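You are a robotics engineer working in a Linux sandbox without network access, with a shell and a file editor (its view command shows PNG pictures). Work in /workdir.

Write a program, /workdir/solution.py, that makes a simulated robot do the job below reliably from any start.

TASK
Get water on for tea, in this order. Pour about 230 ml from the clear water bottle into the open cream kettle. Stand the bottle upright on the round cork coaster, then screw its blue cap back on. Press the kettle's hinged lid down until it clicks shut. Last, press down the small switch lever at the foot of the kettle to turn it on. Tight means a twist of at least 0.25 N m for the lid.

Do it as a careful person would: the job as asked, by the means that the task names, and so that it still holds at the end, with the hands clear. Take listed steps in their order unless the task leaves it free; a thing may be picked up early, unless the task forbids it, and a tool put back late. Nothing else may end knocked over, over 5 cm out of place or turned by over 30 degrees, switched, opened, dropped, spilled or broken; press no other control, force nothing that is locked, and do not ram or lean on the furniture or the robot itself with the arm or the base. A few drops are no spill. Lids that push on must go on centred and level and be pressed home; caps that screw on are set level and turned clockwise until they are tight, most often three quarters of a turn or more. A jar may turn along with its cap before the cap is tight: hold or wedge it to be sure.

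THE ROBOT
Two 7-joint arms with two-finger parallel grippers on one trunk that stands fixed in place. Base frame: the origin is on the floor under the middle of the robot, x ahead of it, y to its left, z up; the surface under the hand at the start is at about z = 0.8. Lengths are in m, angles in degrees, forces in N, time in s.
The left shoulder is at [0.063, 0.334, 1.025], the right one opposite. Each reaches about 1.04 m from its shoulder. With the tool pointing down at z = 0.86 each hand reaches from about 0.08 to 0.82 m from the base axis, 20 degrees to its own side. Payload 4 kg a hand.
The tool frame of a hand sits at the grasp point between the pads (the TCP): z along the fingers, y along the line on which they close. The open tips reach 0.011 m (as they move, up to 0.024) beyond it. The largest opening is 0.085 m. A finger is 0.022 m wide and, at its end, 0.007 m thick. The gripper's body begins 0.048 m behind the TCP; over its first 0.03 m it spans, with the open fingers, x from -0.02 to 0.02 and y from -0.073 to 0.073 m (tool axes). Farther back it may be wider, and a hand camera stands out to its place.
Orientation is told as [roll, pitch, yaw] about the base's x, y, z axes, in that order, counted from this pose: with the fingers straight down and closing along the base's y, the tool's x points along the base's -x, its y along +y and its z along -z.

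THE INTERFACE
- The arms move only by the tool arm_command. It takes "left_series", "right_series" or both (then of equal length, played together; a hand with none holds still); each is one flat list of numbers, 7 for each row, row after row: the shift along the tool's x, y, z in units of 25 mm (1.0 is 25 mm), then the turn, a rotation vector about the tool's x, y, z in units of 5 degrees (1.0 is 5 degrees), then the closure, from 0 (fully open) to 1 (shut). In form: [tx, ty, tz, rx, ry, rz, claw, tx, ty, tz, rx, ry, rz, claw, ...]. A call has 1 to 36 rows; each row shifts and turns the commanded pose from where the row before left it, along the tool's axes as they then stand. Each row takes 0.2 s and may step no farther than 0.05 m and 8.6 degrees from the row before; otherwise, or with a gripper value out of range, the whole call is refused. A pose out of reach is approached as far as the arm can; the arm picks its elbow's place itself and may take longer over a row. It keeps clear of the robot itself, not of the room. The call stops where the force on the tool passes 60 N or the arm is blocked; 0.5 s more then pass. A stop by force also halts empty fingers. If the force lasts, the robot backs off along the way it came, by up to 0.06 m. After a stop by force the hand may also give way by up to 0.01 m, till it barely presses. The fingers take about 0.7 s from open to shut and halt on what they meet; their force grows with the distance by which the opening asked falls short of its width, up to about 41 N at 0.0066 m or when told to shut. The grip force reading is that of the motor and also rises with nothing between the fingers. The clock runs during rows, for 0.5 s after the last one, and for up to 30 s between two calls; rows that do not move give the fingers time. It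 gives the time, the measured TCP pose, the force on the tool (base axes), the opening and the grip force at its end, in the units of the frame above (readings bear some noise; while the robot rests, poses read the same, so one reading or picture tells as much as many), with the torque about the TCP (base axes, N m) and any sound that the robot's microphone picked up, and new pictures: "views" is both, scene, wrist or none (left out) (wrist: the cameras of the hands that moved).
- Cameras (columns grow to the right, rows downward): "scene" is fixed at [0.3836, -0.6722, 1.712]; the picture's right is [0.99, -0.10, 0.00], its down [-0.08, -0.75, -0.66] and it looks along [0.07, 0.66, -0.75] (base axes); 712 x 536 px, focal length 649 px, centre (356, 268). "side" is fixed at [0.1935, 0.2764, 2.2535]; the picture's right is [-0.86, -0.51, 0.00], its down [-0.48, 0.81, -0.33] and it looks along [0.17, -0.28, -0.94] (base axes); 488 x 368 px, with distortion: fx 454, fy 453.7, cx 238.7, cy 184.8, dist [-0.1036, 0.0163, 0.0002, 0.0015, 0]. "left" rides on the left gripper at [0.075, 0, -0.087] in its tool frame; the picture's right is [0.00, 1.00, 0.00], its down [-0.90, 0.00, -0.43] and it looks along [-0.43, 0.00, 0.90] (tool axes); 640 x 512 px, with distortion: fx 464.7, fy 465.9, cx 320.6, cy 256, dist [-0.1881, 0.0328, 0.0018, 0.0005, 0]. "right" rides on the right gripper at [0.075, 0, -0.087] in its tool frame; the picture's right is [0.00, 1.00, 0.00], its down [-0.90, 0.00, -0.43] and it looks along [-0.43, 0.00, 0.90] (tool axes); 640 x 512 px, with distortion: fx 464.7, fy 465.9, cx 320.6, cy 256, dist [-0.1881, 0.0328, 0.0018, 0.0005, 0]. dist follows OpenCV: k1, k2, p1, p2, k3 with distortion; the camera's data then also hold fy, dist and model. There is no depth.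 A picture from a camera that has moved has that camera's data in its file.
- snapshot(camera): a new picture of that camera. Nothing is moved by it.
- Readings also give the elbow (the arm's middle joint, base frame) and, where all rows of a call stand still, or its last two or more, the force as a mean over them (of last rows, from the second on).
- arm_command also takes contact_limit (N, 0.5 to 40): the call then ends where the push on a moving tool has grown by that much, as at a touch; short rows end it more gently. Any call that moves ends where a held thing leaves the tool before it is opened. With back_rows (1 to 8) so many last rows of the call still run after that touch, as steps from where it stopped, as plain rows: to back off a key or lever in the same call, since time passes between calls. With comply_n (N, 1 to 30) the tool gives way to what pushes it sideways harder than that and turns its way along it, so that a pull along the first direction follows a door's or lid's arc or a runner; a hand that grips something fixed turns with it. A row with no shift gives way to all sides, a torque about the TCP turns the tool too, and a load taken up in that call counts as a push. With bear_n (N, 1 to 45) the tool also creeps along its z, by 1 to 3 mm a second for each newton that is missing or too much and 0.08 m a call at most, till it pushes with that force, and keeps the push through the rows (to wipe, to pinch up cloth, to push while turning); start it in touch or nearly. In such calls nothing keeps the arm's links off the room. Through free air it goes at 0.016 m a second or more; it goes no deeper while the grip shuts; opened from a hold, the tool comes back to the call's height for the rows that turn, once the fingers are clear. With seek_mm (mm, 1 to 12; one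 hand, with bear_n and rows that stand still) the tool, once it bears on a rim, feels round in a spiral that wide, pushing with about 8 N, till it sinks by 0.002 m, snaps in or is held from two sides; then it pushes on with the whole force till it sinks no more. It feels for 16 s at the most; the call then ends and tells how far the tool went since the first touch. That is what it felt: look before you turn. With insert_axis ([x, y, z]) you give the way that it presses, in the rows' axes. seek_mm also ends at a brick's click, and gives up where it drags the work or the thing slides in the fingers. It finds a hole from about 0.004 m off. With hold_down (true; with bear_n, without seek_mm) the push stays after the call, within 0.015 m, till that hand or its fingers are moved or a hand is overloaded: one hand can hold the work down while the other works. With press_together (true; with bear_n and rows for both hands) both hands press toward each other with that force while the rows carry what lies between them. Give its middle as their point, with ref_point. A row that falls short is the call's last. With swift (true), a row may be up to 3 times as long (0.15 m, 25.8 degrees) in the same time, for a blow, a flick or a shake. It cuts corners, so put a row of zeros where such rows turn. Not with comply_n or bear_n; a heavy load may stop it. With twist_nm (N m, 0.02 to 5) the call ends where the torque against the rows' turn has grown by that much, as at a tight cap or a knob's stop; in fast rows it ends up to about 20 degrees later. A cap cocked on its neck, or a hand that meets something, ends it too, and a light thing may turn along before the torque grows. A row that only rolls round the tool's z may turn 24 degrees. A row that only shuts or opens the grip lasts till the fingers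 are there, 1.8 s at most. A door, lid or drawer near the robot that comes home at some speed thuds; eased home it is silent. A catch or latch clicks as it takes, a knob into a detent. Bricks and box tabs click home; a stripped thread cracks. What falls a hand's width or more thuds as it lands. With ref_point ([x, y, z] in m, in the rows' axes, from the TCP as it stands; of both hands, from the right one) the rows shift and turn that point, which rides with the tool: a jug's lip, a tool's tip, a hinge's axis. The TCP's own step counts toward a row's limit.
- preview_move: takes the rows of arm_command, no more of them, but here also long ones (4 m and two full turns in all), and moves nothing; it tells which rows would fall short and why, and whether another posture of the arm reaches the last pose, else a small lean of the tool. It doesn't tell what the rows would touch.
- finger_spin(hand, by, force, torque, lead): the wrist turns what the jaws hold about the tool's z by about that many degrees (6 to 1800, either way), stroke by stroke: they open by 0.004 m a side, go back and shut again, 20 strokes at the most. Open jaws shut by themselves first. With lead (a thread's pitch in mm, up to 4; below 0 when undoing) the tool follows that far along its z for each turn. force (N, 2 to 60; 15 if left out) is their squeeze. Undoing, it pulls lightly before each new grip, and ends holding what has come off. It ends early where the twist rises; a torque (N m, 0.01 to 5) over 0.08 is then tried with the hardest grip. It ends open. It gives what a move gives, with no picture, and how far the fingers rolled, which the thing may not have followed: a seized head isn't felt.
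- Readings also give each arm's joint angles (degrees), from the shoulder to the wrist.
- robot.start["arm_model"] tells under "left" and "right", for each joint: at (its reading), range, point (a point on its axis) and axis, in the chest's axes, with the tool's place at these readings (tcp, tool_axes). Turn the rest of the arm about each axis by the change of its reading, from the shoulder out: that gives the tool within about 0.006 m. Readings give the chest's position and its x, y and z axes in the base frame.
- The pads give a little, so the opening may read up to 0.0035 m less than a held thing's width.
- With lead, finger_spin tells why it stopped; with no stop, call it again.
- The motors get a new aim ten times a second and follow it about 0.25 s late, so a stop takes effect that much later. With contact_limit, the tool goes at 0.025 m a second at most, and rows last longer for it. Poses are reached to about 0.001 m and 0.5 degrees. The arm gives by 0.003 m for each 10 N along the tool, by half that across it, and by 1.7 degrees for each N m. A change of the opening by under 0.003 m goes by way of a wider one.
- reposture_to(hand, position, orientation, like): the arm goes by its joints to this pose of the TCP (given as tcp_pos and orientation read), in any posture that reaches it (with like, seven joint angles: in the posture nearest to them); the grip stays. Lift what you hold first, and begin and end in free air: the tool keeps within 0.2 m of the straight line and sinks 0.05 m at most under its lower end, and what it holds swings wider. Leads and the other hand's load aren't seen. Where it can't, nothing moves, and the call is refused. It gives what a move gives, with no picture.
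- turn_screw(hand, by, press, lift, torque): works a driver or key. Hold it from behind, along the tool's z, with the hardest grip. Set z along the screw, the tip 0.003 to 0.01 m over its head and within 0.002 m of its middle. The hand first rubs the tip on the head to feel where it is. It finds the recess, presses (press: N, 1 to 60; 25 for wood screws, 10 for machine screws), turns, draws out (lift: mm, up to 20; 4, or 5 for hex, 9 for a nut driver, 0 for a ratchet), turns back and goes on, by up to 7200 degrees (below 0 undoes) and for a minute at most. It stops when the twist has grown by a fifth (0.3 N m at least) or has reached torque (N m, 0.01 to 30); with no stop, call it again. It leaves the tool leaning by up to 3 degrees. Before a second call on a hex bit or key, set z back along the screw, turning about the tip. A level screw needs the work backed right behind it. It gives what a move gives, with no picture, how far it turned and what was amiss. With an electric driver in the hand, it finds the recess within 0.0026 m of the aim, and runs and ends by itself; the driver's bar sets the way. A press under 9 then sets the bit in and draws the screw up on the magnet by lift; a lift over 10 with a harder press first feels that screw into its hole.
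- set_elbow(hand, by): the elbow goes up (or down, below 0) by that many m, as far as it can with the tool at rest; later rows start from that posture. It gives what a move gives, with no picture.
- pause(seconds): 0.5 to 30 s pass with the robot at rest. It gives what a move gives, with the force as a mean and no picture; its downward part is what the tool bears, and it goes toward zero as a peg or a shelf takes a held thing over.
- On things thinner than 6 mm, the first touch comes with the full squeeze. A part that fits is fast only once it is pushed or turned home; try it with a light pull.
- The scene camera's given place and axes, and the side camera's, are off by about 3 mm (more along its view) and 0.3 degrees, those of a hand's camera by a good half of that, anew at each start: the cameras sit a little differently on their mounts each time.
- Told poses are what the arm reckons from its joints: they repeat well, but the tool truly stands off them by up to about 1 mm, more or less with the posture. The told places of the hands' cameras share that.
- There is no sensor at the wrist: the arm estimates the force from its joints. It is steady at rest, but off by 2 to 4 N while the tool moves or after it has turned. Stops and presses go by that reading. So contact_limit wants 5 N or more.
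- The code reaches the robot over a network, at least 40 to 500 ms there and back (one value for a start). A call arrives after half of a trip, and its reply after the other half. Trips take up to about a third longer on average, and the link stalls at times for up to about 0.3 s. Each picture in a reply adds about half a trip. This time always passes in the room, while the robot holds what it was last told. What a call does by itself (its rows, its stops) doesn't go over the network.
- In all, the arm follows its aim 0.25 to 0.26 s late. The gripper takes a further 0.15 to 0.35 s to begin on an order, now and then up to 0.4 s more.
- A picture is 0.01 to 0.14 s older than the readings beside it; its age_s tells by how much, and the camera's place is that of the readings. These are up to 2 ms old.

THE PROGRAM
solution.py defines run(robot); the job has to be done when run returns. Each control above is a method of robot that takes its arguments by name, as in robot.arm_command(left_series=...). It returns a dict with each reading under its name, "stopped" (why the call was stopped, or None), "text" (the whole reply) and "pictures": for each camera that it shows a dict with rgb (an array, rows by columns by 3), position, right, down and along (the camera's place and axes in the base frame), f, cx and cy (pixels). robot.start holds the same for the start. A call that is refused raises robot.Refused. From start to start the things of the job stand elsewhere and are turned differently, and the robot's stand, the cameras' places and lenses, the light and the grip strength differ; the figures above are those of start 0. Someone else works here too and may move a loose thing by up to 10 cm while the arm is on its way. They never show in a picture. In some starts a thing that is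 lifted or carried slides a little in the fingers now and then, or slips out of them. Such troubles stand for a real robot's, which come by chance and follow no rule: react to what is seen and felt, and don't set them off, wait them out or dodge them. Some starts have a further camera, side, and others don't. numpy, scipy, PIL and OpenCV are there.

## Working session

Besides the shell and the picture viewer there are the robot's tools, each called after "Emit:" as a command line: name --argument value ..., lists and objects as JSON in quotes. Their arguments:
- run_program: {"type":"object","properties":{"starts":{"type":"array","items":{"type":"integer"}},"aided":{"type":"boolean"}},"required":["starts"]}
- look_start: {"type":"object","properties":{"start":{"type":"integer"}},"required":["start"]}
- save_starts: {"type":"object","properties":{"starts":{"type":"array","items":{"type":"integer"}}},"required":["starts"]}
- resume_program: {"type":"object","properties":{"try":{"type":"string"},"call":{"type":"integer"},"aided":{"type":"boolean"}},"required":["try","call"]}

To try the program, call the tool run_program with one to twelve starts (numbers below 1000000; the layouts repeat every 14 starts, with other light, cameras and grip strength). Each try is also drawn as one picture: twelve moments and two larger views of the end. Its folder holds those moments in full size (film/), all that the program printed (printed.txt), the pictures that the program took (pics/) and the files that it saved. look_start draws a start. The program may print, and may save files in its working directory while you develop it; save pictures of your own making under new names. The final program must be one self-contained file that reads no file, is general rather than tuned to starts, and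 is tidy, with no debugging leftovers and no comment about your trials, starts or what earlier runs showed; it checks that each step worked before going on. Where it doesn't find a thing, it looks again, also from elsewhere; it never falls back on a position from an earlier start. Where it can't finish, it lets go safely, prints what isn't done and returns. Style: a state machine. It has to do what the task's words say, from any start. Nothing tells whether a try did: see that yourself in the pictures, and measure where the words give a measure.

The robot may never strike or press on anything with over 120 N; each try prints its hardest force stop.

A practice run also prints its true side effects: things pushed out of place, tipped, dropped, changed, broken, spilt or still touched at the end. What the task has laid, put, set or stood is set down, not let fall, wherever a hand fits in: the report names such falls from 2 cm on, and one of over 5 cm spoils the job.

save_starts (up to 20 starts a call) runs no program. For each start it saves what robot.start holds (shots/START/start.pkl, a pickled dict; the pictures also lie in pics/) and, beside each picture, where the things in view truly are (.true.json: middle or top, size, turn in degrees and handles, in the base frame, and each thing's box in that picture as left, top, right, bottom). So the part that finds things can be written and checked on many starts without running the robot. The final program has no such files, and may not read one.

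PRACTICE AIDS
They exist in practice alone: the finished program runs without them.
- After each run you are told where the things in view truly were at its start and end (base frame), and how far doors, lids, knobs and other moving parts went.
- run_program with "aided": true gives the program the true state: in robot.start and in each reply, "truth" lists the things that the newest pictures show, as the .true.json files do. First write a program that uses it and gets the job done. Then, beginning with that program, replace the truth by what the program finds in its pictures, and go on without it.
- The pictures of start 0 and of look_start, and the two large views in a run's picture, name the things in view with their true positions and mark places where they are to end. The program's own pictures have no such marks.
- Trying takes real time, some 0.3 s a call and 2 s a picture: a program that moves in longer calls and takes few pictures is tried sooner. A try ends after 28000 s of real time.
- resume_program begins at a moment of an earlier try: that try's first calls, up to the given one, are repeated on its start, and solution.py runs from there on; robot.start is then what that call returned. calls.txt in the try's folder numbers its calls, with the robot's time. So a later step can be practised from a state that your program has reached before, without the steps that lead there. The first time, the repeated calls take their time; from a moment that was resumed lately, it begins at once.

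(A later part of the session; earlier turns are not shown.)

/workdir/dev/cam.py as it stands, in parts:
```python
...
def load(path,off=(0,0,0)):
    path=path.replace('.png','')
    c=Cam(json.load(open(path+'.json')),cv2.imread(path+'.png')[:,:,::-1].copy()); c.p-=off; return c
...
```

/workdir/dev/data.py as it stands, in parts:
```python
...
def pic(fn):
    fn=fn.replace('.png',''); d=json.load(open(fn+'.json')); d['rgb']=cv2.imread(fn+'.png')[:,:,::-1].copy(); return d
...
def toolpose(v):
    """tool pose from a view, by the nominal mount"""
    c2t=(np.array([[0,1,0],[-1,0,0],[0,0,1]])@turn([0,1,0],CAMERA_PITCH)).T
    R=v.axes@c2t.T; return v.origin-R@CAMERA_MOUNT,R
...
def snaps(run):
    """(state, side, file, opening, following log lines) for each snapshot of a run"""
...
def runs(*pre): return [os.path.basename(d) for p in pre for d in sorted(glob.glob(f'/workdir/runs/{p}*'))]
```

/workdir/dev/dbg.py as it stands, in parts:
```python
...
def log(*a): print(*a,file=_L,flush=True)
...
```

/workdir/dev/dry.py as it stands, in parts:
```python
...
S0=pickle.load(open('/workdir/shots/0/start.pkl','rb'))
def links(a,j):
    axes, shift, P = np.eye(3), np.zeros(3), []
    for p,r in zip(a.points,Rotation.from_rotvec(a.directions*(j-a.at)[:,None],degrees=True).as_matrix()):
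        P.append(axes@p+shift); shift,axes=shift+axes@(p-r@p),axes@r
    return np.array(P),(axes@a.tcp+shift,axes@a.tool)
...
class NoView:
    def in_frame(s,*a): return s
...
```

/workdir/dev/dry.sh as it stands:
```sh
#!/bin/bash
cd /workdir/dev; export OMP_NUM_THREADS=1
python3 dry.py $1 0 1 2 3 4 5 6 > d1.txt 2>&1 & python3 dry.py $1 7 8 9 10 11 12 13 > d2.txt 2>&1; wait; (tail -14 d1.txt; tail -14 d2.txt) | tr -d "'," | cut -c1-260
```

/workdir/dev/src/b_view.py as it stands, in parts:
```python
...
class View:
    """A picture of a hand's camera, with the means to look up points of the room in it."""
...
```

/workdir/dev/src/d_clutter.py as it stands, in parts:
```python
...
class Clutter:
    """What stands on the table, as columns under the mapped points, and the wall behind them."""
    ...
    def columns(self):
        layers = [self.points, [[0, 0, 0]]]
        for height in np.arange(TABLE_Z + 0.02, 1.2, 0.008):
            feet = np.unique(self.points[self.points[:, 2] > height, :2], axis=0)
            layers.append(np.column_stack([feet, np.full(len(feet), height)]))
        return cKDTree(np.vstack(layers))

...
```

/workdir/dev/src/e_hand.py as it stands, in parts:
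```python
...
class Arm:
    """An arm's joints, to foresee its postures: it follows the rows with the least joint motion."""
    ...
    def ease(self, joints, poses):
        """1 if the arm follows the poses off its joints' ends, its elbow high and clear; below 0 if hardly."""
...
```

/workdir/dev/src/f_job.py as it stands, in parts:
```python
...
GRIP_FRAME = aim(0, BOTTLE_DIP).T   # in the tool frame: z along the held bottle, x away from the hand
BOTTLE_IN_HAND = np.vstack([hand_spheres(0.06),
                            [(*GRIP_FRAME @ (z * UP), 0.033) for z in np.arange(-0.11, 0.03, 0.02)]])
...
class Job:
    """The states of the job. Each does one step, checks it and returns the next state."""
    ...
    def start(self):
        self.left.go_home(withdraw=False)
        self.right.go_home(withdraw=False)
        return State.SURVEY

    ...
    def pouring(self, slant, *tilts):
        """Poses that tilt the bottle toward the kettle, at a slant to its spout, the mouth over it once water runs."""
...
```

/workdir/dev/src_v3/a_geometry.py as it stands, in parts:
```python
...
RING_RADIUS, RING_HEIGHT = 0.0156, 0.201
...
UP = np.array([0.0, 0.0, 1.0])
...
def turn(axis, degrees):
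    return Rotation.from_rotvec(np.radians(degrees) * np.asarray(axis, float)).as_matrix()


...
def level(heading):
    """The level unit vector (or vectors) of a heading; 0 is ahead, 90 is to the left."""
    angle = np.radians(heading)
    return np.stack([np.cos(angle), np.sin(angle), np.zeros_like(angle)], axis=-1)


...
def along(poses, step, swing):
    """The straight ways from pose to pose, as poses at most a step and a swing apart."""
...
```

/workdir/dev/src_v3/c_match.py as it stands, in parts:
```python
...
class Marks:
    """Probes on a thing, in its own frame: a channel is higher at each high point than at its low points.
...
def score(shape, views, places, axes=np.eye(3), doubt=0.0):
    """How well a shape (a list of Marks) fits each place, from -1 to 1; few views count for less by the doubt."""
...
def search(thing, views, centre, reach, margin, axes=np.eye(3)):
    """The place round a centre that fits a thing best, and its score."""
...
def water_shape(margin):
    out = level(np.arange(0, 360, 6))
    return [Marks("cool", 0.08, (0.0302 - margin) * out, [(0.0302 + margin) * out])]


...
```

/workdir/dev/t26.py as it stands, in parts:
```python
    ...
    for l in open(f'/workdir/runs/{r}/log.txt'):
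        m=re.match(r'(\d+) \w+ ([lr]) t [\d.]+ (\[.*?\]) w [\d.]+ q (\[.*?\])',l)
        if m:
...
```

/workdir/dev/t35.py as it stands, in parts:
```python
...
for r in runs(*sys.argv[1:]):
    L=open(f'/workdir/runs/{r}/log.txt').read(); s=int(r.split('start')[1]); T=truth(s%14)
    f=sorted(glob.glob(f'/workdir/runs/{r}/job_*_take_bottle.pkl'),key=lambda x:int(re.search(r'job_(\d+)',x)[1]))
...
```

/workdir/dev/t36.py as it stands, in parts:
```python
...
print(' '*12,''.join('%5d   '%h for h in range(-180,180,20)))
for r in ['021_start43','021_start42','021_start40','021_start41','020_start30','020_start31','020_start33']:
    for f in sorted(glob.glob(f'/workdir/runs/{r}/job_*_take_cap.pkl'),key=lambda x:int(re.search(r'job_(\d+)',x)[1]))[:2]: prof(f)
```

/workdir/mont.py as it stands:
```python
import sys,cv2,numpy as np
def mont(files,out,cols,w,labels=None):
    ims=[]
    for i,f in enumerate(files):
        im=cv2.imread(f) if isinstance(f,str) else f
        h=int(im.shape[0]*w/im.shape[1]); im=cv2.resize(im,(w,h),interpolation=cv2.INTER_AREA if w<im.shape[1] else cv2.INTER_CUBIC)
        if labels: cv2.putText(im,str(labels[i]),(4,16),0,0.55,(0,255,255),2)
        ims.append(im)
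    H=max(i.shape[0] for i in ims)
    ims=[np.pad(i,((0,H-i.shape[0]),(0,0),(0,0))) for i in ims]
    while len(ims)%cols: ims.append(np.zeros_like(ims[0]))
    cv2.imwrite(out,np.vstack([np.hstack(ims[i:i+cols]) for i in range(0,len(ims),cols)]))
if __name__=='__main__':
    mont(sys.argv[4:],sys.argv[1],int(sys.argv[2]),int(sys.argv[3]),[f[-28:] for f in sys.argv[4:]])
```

```bash
cd /workdir/dev; cat > t38.py <<'E'
from data import *
H=np.arange(.03,.18,.001)
def shape2(margin):
    out = level(np.arange(0, 360, 6))
    return [Marks("cool", 0.08, (0.0302 - margin) * out, [(0.0302 + margin) * out])]
for r in runs(*sys.argv[1:]):
    S=[s for s in snaps(r) if s['state']=='take_bottle'][:3]
    if len(S)<3: continue
    o=r; tot=0
    for s in S:
        foot=np.array(re.search(r'ring_shape \[(.*?)\]',s['after'])[1].split(),float)-RING_HEIGHT*UP
        v=View(pic(s['file']),.085); sc=score(water_shape(.001),[v],foot+H[:,None]*UP); tot=tot+sc/3
        t=np.abs(H-.141)<.003; f=np.abs(H-.141)>.006
        o+=' | %.2f hi %.2f lo %.2f'%(sc[t].max(),sc[f&(H>.12)].max(),sc[H<=.12].max())
    o+=' || %.3f %.2f hi %.2f@%.3f lo %.2f@%.3f'%(H[tot.argmax()],tot[t].max(),tot[f&(H>.12)].max(),H[f&(H>.12)][tot[f&(H>.12)].argmax()],tot[H<=.12].max(),H[tot[H<=.12].argmax()])
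    print(o)
E
python3 t38.py 021 020 017 016 | cut -c10-
```

```text
38 | 0.65 hi 0.17 lo 0.34 | 0.64 hi 0.25 lo 0.38 | 0.43 hi 0.39 lo 0.28 || 0.141 0.53 hi 0.27@0.147 lo 0.27@0.061
39 | 0.50 hi 0.26 lo 0.58 | 0.49 hi 0.25 lo 0.46 | 0.48 hi 0.40 lo 0.43 || 0.141 0.46 hi 0.23@0.126 lo 0.44@0.066
40 | 0.47 hi 0.23 lo 0.39 | 0.71 hi 0.35 lo 0.35 | 0.64 hi 0.28 lo 0.43 || 0.141 0.60 hi 0.22@0.147 lo 0.35@0.061
41 | 0.58 hi 0.22 lo 0.40 | 0.66 hi 0.23 lo 0.29 | 0.50 hi 0.53 lo 0.27 || 0.140 0.56 hi 0.29@0.147 lo 0.26@0.061
42 | 0.74 hi 0.20 lo 0.32 | 0.56 hi 0.19 lo 0.25 | 0.57 hi 0.26 lo 0.18 || 0.141 0.62 hi 0.19@0.147 lo 0.13@0.118
43 | 0.68 hi 0.22 lo 0.34 | 0.74 hi 0.32 lo 0.35 | 0.76 hi 0.43 lo 0.30 || 0.142 0.69 hi 0.30@0.147 lo 0.26@0.094
44 | 0.53 hi 0.26 lo 0.45 | 0.65 hi 0.35 lo 0.48 | 0.50 hi 0.38 lo 0.39 || 0.142 0.56 hi 0.28@0.132 lo 0.41@0.065
46 | 0.64 hi 0.26 lo 0.36 | 0.69 hi 0.24 lo 0.23 | 0.71 hi 0.45 lo 0.09 || 0.140 0.68 hi 0.25@0.134 lo 0.11@0.119
48 | 0.65 hi 0.34 lo 0.41 | 0.65 hi 0.38 lo 0.53 | 0.59 hi 0.41 lo 0.46 || 0.142 0.59 hi 0.29@0.134 lo 0.41@0.070
49 | 0.70 hi 0.18 lo 0.30 | 0.73 hi 0.24 lo 0.27 | 0.55 hi 0.54 lo 0.23 || 0.141 0.66 hi 0.32@0.147 lo 0.20@0.056
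26 | 0.59 hi 0.26 lo 0.49 | 0.75 hi 0.37 lo 0.37 | 0.50 hi 0.43 lo 0.35 || 0.141 0.61 hi 0.28@0.147 lo 0.37@0.061
27 | 0.69 hi 0.26 lo 0.36 | 0.77 hi 0.30 lo 0.39 | 0.58 hi 0.46 lo 0.38 || 0.142 0.67 hi 0.29@0.147 lo 0.33@0.061
28 | 0.67 hi 0.34 lo 0.49 | 0.61 hi 0.28 lo 0.43 | 0.41 hi 0.25 lo 0.50 || 0.141 0.55 hi 0.24@0.147 lo 0.43@0.064
29 | 0.70 hi 0.19 lo 0.35 | 0.68 hi 0.27 lo 0.30 | 0.70 hi 0.54 lo 0.19 || 0.141 0.69 hi 0.30@0.147 lo 0.13@0.053
30 | 0.56 hi 0.24 lo 0.38 | 0.65 hi 0.28 lo 0.31 | 0.60 hi 0.55 lo 0.29 || 0.141 0.60 hi 0.27@0.147 lo 0.29@0.057
31 | 0.67 hi 0.22 lo 0.40 | 0.57 hi 0.26 lo 0.26 | 0.49 hi 0.32 lo 0.14 || 0.141 0.57 hi 0.22@0.147 lo 0.14@0.053
32 | 0.57 hi 0.25 lo 0.38 | 0.67 hi 0.38 lo 0.41 | 0.60 hi 0.43 lo 0.34 || 0.141 0.58 hi 0.26@0.151 lo 0.35@0.063
33 | 0.68 hi 0.19 lo 0.33 | 0.75 hi 0.24 lo 0.27 | 0.57 hi 0.57 lo 0.15 || 0.141 0.66 hi 0.33@0.147 lo 0.17@0.056
34 | 0.62 hi 0.20 lo 0.40 | 0.63 hi 0.24 lo 0.42 | 0.57 hi 0.46 lo 0.37 || 0.142 0.61 hi 0.24@0.152 lo 0.38@0.064
35 | 0.59 hi 0.25 lo 0.46 | 0.58 hi 0.28 lo 0.34 | 0.52 hi 0.34 lo 0.49 || 0.141 0.52 hi 0.20@0.134 lo 0.36@0.067
36 | 0.63 hi 0.28 lo 0.45 | 0.61 hi 0.42 lo 0.42 | 0.62 hi 0.35 lo 0.47 || 0.141 0.58 hi 0.23@0.130 lo 0.42@0.068
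37 | 0.70 hi 0.20 lo 0.32 | 0.76 hi 0.26 lo 0.23 | 0.65 hi 0.38 lo 0.12 || 0.140 0.70 hi 0.26@0.134 lo 0.09@0.030
20 | 0.63 hi 0.22 lo 0.35 | 0.66 hi 0.29 lo 0.32 | 0.71 hi 0.42 lo 0.33 || 0.141 0.60 hi 0.27@0.134 lo 0.25@0.063
21 | 0.62 hi 0.16 lo 0.33 | 0.69 hi 0.25 lo 0.27 | 0.63 hi 0.44 lo 0.15 || 0.141 0.65 hi 0.27@0.147 lo 0.14@0.052
22 | 0.57 hi 0.22 lo 0.48 | 0.61 hi 0.37 lo 0.44 | 0.48 hi 0.36 lo 0.41 || 0.141 0.53 hi 0.22@0.131 lo 0.36@0.113
23 | 0.67 hi 0.17 lo 0.34 | 0.71 hi 0.25 lo 0.33 | 0.61 hi 0.49 lo 0.24 || 0.141 0.66 hi 0.30@0.147 lo 0.25@0.057
24 | 0.74 hi 0.19 lo 0.33 | 0.76 hi 0.28 lo 0.30 | 0.54 hi 0.44 lo 0.28 || 0.141 0.68 hi 0.30@0.147 lo 0.24@0.058
25 | 0.70 hi 0.26 lo 0.38 | 0.61 hi 0.25 lo 0.45 | 0.47 hi 0.60 lo 0.25 || 0.141 0.55 hi 0.28@0.134 lo 0.28@0.063
14 | 0.74 hi 0.22 lo 0.32 | 0.71 hi 0.30 lo 0.22 | 0.58 hi 0.40 lo 0.20 || 0.141 0.67 hi 0.30@0.147 lo 0.18@0.106
15 | 0.70 hi 0.20 lo 0.36 | 0.71 hi 0.29 lo 0.23 | 0.68 hi 0.46 lo 0.24 || 0.141 0.69 hi 0.30@0.147 lo 0.22@0.057
16 | 0.65 hi 0.18 lo 0.40 | 0.71 hi 0.30 lo 0.29 | 0.66 hi 0.42 lo 0.34 || 0.141 0.66 hi 0.22@0.147 lo 0.29@0.059
17 | 0.63 hi 0.28 lo 0.42 | 0.65 hi 0.31 lo 0.31 | 0.55 hi 0.47 lo 0.23 || 0.141 0.57 hi 0.29@0.147 lo 0.18@0.059
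18 | 0.45 hi 0.22 lo 0.41 | 0.47 hi 0.37 lo 0.34 | 0.30 hi 0.37 lo 0.39 || 0.141 0.40 hi 0.21@0.132 lo 0.31@0.066
19 | 0.71 hi 0.23 lo 0.35 | 0.79 hi 0.30 lo 0.35 | 0.55 hi 0.52 lo 0.29 || 0.141 0.65 hi 0.34@0.147 lo 0.24@0.061
```

```bash
cd /workdir/dev; sed -n 50,100p dry.py | cut -c1-240; for a in 90 83; do sed -i "s/heading + [0-9]*)$/heading + $a)/" src/f_job.py; grep -n "self.holding(-BOTTLE" src/f_job.py; ./dry.sh - ; done
```

```text
class NoView:
    def in_frame(s,*a): return s
Hand.look=lambda s:NoView()
def dry(n,move=None,rng=None):
    T=truth(n); true={k:np.array([*T[k],.8]) for k in('bottle','coaster','kettle','cap')}; r=R(T['off']); r.notes=[]
    pts=np.load(f'/workdir/dev/cloud_{n}.npy'); cl=Clutter(pts); cl.remove(true['bottle'],.048,.24); cl.remove(true['cap'],.028,.05); pts=cl.points
    if move:
        while 1:
            c=true[move]+level(rng.uniform(0,360))*rng.uniform(.04,.1); rad={'bottle':.032,'coaster':.05,'cap':.016}[move]
            if .318+T['off'][0]+rad<c[0]<.746+T['off'][0]-rad and np.linalg.norm((pts-c)[:,:2],axis=1).min()>rad+.01 and all(apart(c,true[k])>rad+.05 for k in true if k!=move): true[move]=c; break
    import data; g=vars(data); g['map_clutter']=lambda sw:pts; g['find_kettle']=lambda *a:(true['kettle'],90,not(r.state=='shut_lid' and r.w['right']>0 and r.pressed)); r.pressed=False; g['is_capped']=lambda *a:True; lit=iter([False,True]);
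    def fake(thing,views,centre,reach,margin,axes=None):
        if reach==TABLE_REACH: return {'ring_shape':true['bottle']+RING_HEIGHT*UP,'cap_shape':true['cap'],'coaster_shape':true['coaster']}[thing.__name__].copy(),1
        if thing.__name__=='water_shape': return centre+(.041 if r.state=='take_bottle' else 0)*UP,1
        return np.array(centre),1
    g['search']=fake
    job=Job(r); st=State.START; keys=[]
    so=job.set_out; job.set_out=lambda *a,**k:keys.append(so(*a,**k)) or keys[-1]
    t=time.time()
    try:
        while st: r.state=st.value; st=getattr(job,st.value)()
    except Setback as e: print('  SETBACK',st.value,e)
    print(n,move and (move,(true[move][:2]-T['off']).round(2).tolist()) or '',keys,r.notes,{'/'.join(k):v for k,v in r.stat.items()},round(time.time()-t))
if __name__=='__main__':
    for n in map(int,sys.argv[2:]): dry(n,None if sys.argv[1]=='-' else sys.argv[1],random.Random(n+int(os.environ.get('SEED',0))))
213:        place, axes = self.holding(-BOTTLE_HEIGHT * UP, heading + 90)
0  [15 -30 50 -40] [take_br set_car] {screw_cap/r/joint: -2} 4
1  [15 -30 50 -40] [take_br] {} 4
2  [15 -30 50 -40] [take_br set_car] {} 4
3  [15 -30 40 -40] [take_br set_car] {set_cap/r/arms: -1} 4
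4  [15 -30 50 -40] [take_br set_car] {} 5
5  [15 -30 50 -40] [take_br] {} 5
6  [15 -30 50 -40] [take_br set_car] {} 4
7  [15 -30 50 -40] [take_br] {} 5
8  [15 -30 50 -40] [take_br stand_l set_car] {} 7
9  [0 -30 50 -40] [take_br] {} 4
10  [15 -30 50 -40] [take_br] {} 4
11  [0 -30 50 -40] [take_br set_car] {} 4
12  [15 -30 50 -40] [take_br set_car] {} 4
13  [10 -30 50 -40] [take_br set_car] {} 4
213:        place, axes = self.holding(-BOTTLE_HEIGHT * UP, heading + 83)
0  [15 -30 50 -40] [take_br set_car] {screw_cap/r/joint: -2} 4
1  [15 -30 50 -40] [take_br] {} 4
2  [15 -30 50 -40] [take_br set_car] {} 3
3  [15 -30 40 -40] [take_br set_car] {set_cap/r/arms: -1} 4
4  [15 -30 50 -40] [take_br set_car] {} 4
5  [15 -30 50 -40] [take_br] {} 5
6  [15 -30 50 -40] [take_br set_car] {} 5
7  [15 -30 50 -40] [take_br] {} 4
8  [15 -30 50 -40] [take_br stand_l set_car] {} 4
9  [0 -30 50 -40] [take_br] {} 4
10  [15 -30 50 -40] [take_br] {} 4
11  [0 -30 50 -40] [take_br set_car] {} 4
12  [15 -30 50 -40] [take_br set_car] {} 4
13  [10 -30 50 -40] [take_br set_car] {} 4
```

```bash
cd /workdir/dev; sed -i "s/heading + 83)$/heading + GRIP_SIDE)/" src/f_job.py; cat > t39.py <<'E'
from data import *
import data
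from dry import links,S0
for r in ['021_start38','021_start40','021_start41','021_start48','021_start49','020_start30','020_start31','020_start33']:
    f=sorted(glob.glob(f'/workdir/runs/{r}/job_*_pour.pkl'))[0]
    d=pickle.load(open(f,'rb')); C=Clutter(d['clutter']); J=Job.__new__(Job); J.__dict__.update(d); J.clutter=C
    L=open(f'/workdir/runs/{r}/log.txt').read(); m=re.findall(r'q (\[.*?\])',L[:L.index('== pour')])[-1]; q=np.array(eval(m),float); A=Arm(S0,'right'); pose=links(A,q)[1]
    o=r[4:]
    for side in(75,90):
        data.GRIP_SIDE=side; o+=f' | {side}:'
        for sl in(-55,-45,-35,-25,-15):
            way=J.pouring(sl,0,20,45,65,80,92); ps=along(way,.02,10)
            cen=np.array([p+BOTTLE_IN_HAND[:,:3]@a.T for p,a in ps]); dist,idx=C.columns.query(cen)
            room=np.minimum(dist,C.wall_x-cen[...,0])-BOTTLE_IN_HAND[:,3]; i,j=np.unravel_index(room.argmin(),room.shape)
            o+=' %3.0f(%d,%d)%.1f'%(room.min()*1000,i,j,A.ease(q,[pose,*way]))
    print(o)
print([(i,*b.round(3).tolist()) for i,b in enumerate(BOTTLE_IN_HAND)][9:])
E
python3 t39.py
```

```text
start38 | 75:  -4(3,31)-1.3   9(2,31)-1.0  28(12,10)0.4  20(13,10)1.0  11(13,10)1.0 | 90:  -4(3,31)-1.3   9(2,31)-2.3  15(10,28)1.0  14(10,28)1.0  12(10,10)1.0
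start40 | 75:  -3(3,31)-2.1   3(2,31)-1.1  28(2,31)0.9  32(11,27)1.0  34(13,10)1.0 | 90:  -2(3,31)-1.5   4(2,31)1.0  15(11,28)1.0  14(10,28)1.0  17(9,28)1.0
start41 | 75:  -0(2,31)-2.4  10(2,31)-0.2  29(2,31)1.0  36(11,27)1.0  36(11,27)1.0 | 90:   0(2,31)1.0  11(3,31)1.0  17(11,28)1.0  19(12,28)1.0  19(9,28)0.9
start48 | 75:   1(2,31)-1.4   7(2,31)-1.4  27(2,31)1.0  34(11,27)1.0  34(11,27)1.0 | 90:   1(2,31)0.6   8(3,31)1.0  14(10,28)1.0  16(11,28)1.0  21(9,28)1.0
start49 | 75:  -7(3,31)-1.4  -2(3,31)1.0  23(3,31)1.0  38(11,27)1.0  41(9,24)0.8 | 90:  -7(3,31)1.0  -2(3,31)1.0  23(3,31)1.0  28(10,27)0.7  33(9,27)0.2
start30 | 75:  -0(3,31)-1.3   7(3,31)0.9  27(3,31)1.0  24(12,10)1.0  16(12,10)1.0 | 90:   0(3,31)1.0   7(3,31)1.0  14(10,28)1.0  15(10,28)1.0  15(12,10)0.5
start31 | 75:  -3(12,31)-1.3  -2(3,31)-0.9  21(2,31)0.9  25(11,28)1.0  28(11,27)1.0 | 90:  -3(12,31)0.5  -2(3,31)1.0  11(10,28)1.0   9(10,28)1.0  11(9,28)1.0
start33 | 75:  -7(3,31)-1.7   4(3,31)-1.7  27(13,10)-1.0  19(13,10)0.9  10(12,10)1.0 | 90:  -7(3,31)-1.5   4(3,31)-0.2  13(11,28)1.0  12(10,28)1.0  10(11,10)1.0
[(9, -0.037, 0.0, -0.1, 0.022), (10, 0.08, 0.0, -0.1, 0.021), (11, -0.005, -0.035, 0.014, 0.007), (12, -0.005, -0.035, 0.002, 0.007), (13, -0.005, -0.035, -0.01, 0.007), (14, 0.005, -0.035, 0.014, 0.007), (15, 0.005, -0.035, 0.002, 0.007), (16, 0.005, -0.035, -0.01, 0.007), (17, 0.0, -0.043, -0.022, 0.016), (18, 0.0, -0.056, -0.055, 0.017), (19, 0.0, -0.056, -0.075, 0.017), (20, 0.055, -0.026, -0.148, 0.022), (21, -0.005, 0.035, 0.014, 0.007), (22, -0.005, 0.035, 0.002, 0.007), (23, -0.005, 0.035, -0.01, 0.007), (24, 0.005, 0.035, 0.014, 0.007), (25, 0.005, 0.035, 0.002, 0.007), (26, 0.005, 0.035, -0.01, 0.007), (27, 0.0, 0.043, -0.022, 0.016), (28, 0.0, 0.056, -0.055, 0.017), (29, 0.0, 0.056, -0.075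, 0.017), (30, 0.055, 0.026, -0.148, 0.022), (31, -0.095, 0.0, 0.055, 0.033), (32, -0.078, 0.0, 0.045, 0.033), (33, -0.061, 0.0, 0.035, 0.033), (34, -0.043, 0.0, 0.025, 0.033), (35, -0.026, 0.0, 0.015, 0.033), (36, -0.009, 0.0, 0.005, 0.033), (37, 0.009, 0.0, -0.005, 0.033), (38, 0.026, 0.0, -0.015, 0.033)]
```

```bash
cd /workdir/dev; cat > t40.py <<'E'
from data import *
def held(view):
    res=[]
    for lean in range(-21,22,3):
        R=turn([0,1,0],lean); v=view.in_frame(np.zeros(3),R)
        p,f=search(ring_shape,[v],np.array([0,0,.062]),(0,.003,.012),.003)
        res.append((f,lean,p))
    f,l,p=max(res,key=lambda x:x[0]); 
    return l,f,p,[round(x[0],2) for x in res]
for r in runs(*sys.argv[1:]):
    o=[]
    for s in snaps(r):
        if s['side']=='right' and s['state'] in('take_bottle','pour') and re.search(r'ring_shape \[ ?-?0\.0',s['after']):
            v=View(pic(s['file']),s['w']); p,A=toolpose(v); v=v.in_frame(p,A@GRIP_FRAME)
            l,f,q,al=held(v); t=re.search(r'TRUTH water bottle .*\] (\d+)',s['after'])
            o.append('%s%s: %d %.2f z%.0f'%(s['state'][0],t[1] if t else '',l,f,q[2]*1000))
    print(r,' | '.join(o))
E
python3 t40.py 021 020_start35 020_start34 020_start36 016_start16
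```

```text
021_start38 t0: 0 0.80 z65 | t0: 0 0.82 z66 | p0: 0 0.74 z65 | p9: -9 0.47 z61
021_start39 
021_start40 t1: 3 0.74 z64 | t0: 3 0.40 z66 | p0: 3 0.52 z66 | p: 3 0.75 z64
021_start41 t1: 3 0.54 z62 | t1: 3 0.61 z62 | p1: 3 0.56 z60 | p: 3 0.57 z63
021_start42 t0: 0 0.76 z66 | t0: 0 0.76 z66
021_start43 t0: 3 0.82 z63 | t0: 3 0.77 z64
021_start44 t1: 3 0.70 z62 | t1: 3 0.67 z63
021_start45 
021_start46 t1: 3 0.82 z65 | t2: 0 0.65 z63
021_start47 
021_start48 t1: 3 0.79 z60 | t1: 3 0.75 z60 | p1: 3 0.72 z60 | p1: 3 0.49 z59
021_start49 t1: 0 0.75 z67 | t3: -3 0.68 z61 | p3: -3 0.59 z61 | p12: -15 0.32 z58 | t0: 0 0.73 z67 | t0: 0 0.72 z67 | p0: 0 0.75 z69 | p: 3 0.66 z65
020_start35 t1: 6 0.61 z61 | t1: 6 0.56 z59 | p1: 6 0.57 z61 | t1: 6 0.56 z62 | t1: 6 0.74 z62 | t1: 3 0.62 z64 | p0: 6 0.48 z60 | p5: 0 0.52 z57
020_start34 t0: 0 0.75 z48 | t0: 3 0.74 z64 | t0: 3 0.67 z64 | p0: 3 0.56 z63 | t0: 3 0.62 z64 | t1: 3 0.71 z65 | p0: 3 0.53 z63 | p: 0 0.65 z63
020_start36 t0: 6 0.58 z58 | t0: 6 0.65 z58 | p1: 6 0.59 z60 | t0: 6 0.63 z58 | t1: 6 0.63 z58 | p0: 6 0.68 z61 | p: 6 0.69 z61
016_start16 t1: 3 0.92 z64 | t1: 3 0.88 z65 | p1: 3 0.83 z64 | p6: -3 0.77 z63 | t0: 3 0.78 z63 | t0: 3 0.78 z64 | t0: 3 0.72 z64 | t0: 3 0.54 z66 | t0: 3 0.56 z62 | t1: 3 0.63 z65
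```

```bash
cd /workdir/dev; cat > t41.py <<'E'
from data import *
from multiprocessing import Pool
def held(view,step=1.5):
    res=[]
    for lean in np.arange(-21,16,step):
        p,f=search(ring_shape,[view.in_frame(np.zeros(3),turn([0,1,0],lean))],np.array([0,0,.06]),(0,.003,.012),.003)
        res.append((f,lean,p[2]))
    return max(res)
def one(r):
    cv2.setNumThreads(1); o=[]; ref=None; prev=None
    for s in snaps(r):
        if s['side']=='right' and s['state'] in('take_bottle','pour') and re.search(r'ring_shape \[ ?-?0\.0',s['after']):
            v=View(pic(s['file']),s['w']); p,A=toolpose(v); v=v.in_frame(p,A@GRIP_FRAME)
            f,l,z=held(v); t=re.search(r'TRUTH water bottle .*\] (\d+)',s['after'])
            if s['pos'][2]<.96: ref=(l,z); continue
            x='%s%s:%.1f/%.0f'%(s['state'][0],t[1] if t else '',l-ref[0],(z-ref[1])*1000)
            if 'water_shape' in s['after']:
                c=np.array([0,0,.062-.135]); w,fw=search(water_shape,[v],c,(.03,.004,.012),.001); x+=' W%.2f %.1f z%.0f'%(fw,np.degrees(np.arctan2(-w[0],-w[2])),(w[2]-c[2])*1000)
            elif s['state']=='pour':
                c=np.array([0,0,.062-.135]); w,fw=search(water_shape,[v],c,(.03,.004,.012),.001); x+=' w%.2f'%fw
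            o.append(x)
        prev=s
    return r[4:]+' '+' | '.join(o)
if __name__=='__main__':
    with Pool(2) as p:
        for o in p.imap(one,runs(*sys.argv[1:])): print(o,flush=True)
E
time OMP_NUM_THREADS=1 python3 t41.py 021_start38 021_start40 021_start41 021_start48 021_start49 020
```

```text
start38 t0:0.0/0 | p0:0.0/-0 w0.29 | p9:-7.5/-5 W0.37 4.3 z-8
start40 t0:1.5/-0 | p0:3.0/-3 w0.34 | p:0.0/-0 W0.60 -2.0 z8
start41 t1:0.0/0 | p1:-3.0/3 w0.28 | p:-3.0/2 W0.69 -4.1 z-2
start48 t1:-1.5/1 | p1:0.0/0 w0.38 | p1:0.0/0 W0.72 -4.0 z-11
start49 t3:-3.0/-8 | p3:-1.5/-8 w0.26 | p12:-15.0/-11 w0.62 | t0:0.0/0 | p0:0.0/2 w0.77 | p:0.0/2 W0.84 -3.2 z0
start26 t0:0.0/0 | p1:0.0/0 w0.28 | t1:1.5/-3 | p1:1.5/-4 w0.76 | p1:0.0/-0 W0.76 -3.2 z-3
start27 t1:0.0/0 | t1:0.0/-0 | p0:0.0/0 w0.73 | p0:-1.5/-0 W0.85 -2.1 z-3
start28 t1:0.0/0 | p0:0.0/1 w0.34 | t1:0.0/-0 | p1:0.0/-0 w0.63 | p:0.0/-0 W0.68 -5.2 z-6
start29 t0:-1.5/-1 | p0:0.0/-5 w0.18 | t0:-1.5/-2 | p0:-1.5/-2 w0.95 | p:-4.5/3 W0.98 -0.2 z-3
start30 t0:1.5/-1 | p1:0.0/0 w0.23 | t1:0.0/0 | p1:0.0/-0 w0.61 | p0:1.5/-1 W0.62 -4.8 z4 | t0:0.0/-0
start31 t1:0.0/-4 | p1:0.0/-4 w0.26 | t0:0.0/-3 | p0:-1.5/-2 w0.88 | p:-1.5/-2 W0.92 -1.8 z0
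start32 t0:0.0/0 | p0:0.0/3 w0.33 | t1:0.0/0 | p0:0.0/-0 w0.69 | p:-4.5/2 W0.81 -4.0 z-3
start33 p1:0.0/0 w0.26 | t1:0.0/0 | p1:0.0/0 w0.81 | p:0.0/0 W0.93 -0.7 z-4
start34 t0:0.0/0 | p0:3.0/-2 w0.31 | t1:0.0/-0 | p0:-1.5/1 w0.65 | p:-1.5/-2 W0.85 -4.1 z2
start35 t1:0.0/0 | p1:1.5/-0 w0.37 | t1:0.0/0 | p0:3.0/-3 w0.59 | p5:-4.5/-6 W0.59 -8.9 z-12
start36 t0:0.0/2 | p1:-1.5/2 w0.34 | t1:0.0/0 | p0:0.0/2 w0.61 | p:0.0/2 W0.72 -2.2 z5
start37 t1:-3.0/4 | p0:-3.0/4 w0.27 | t1:0.0/1 | p:0.0/0 W0.83 -2.1 z-3
real	0m33.196s
user	0m58.673s
sys	0m3.441s
```

```bash
cd /workdir/dev; python3 - <<'E'
from data import *
from collections import defaultdict
D=defaultdict(list)
for r in runs('017','020','021'):
    st=None
    for l in open(f'/workdir/runs/{r}/log.txt'):
        if l.startswith('=='): st=l.split()[1]
        if l.startswith('    ranked [('):
            x=eval(l[11:]); D[st].append((max(c for k,c in x),x[0],r[4:]))
for st,v in D.items(): print(st,len(v),sorted(v)[:7])
print(pickle.load(open('/workdir/shots/0/start.pkl','rb'))['arm_model']['left']['range'])
E
```

```text
take_bottle 48 [(-1, (15, -1), 'start24'), (3, (10, -3), 'start49'), (5, (15, -5), 'start42'), (9, (-10, 9), 'start33'), (10, (20, 10), 'start38'), (11, (-15, 11), 'start28'), (11, (-10, 11), 'start28')]
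pour 37 [(13, (-25, 13), 'start30'), (14, (-25, 14), 'start37'), (20, (-35, 20), 'start20'), (20, (-25, 20), 'start29'), (21, (-25, 15), 'start37'), (21, (-25, 21), 'start21'), (23, (-25, 18), 'start29')]
recover 16 [(1, (20, 0), 'start33'), (9, (-10, 9), 'start37'), (10, (20, 10), 'start29'), (11, (10, 8), 'start28'), (12, (-10, 12), 'start27'), (12, (20, 12), 'start30'), (13, (10, 13), 'start20')]
stand_bottle 27 [(47, (50, 47), 'start22'), (50, (50, 49), 'start36'), (54, (50, 50), 'start35'), (56, (50, 56), 'start30'), (59, (50, 53), 'start24'), (59, (50, 59), 'start28'), (62, (50, 62), 'start21')]
take_cap 33 [(-10, (-40, -10), 'start43'), (-10, (0, -19), 'start43'), (-1, (-30, -1), 'start23'), (-1, (-30, -1), 'start42'), (-1, (0, -9), 'start42'), (1, (-30, 1), 'start49'), (1, (0, -7), 'start24')]
screw_cap 5 [(36, (50, 34), 'start22'), (54, (50, 49), 'start24'), (64, (50, 14), 'start23'), (68, (50, 64), 'start25'), (87, (50, 82), 'start21')]
shut_lid 24 [(24, (-40, 23), 'start29'), (26, (-40, 25), 'start33'), (26, (-40, 26), 'start37'), (27, (-40, 27), 'start24'), (28, (-40, 28), 'start21'), (28, (-40, 28), 'start43'), (29, (-40, 28), 'start27')]
set_cap 20 [(39, (50, 38), 'start36'), (45, (50, 42), 'start44'), (48, (40, 23), 'start31'), (51, (50, 49), 'start48'), (53, (50, 48), 'start43'), (54, (50, 51), 'start34'), (57, (50, 54), 'start42')]
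[[-175.0, 175.0], [-126.0, 126.0], [-175.0, 175.0], [2.0, 145.0], [-175.0, 175.0], [-117.0, 117.0], [-175.0, 175.0]]
```

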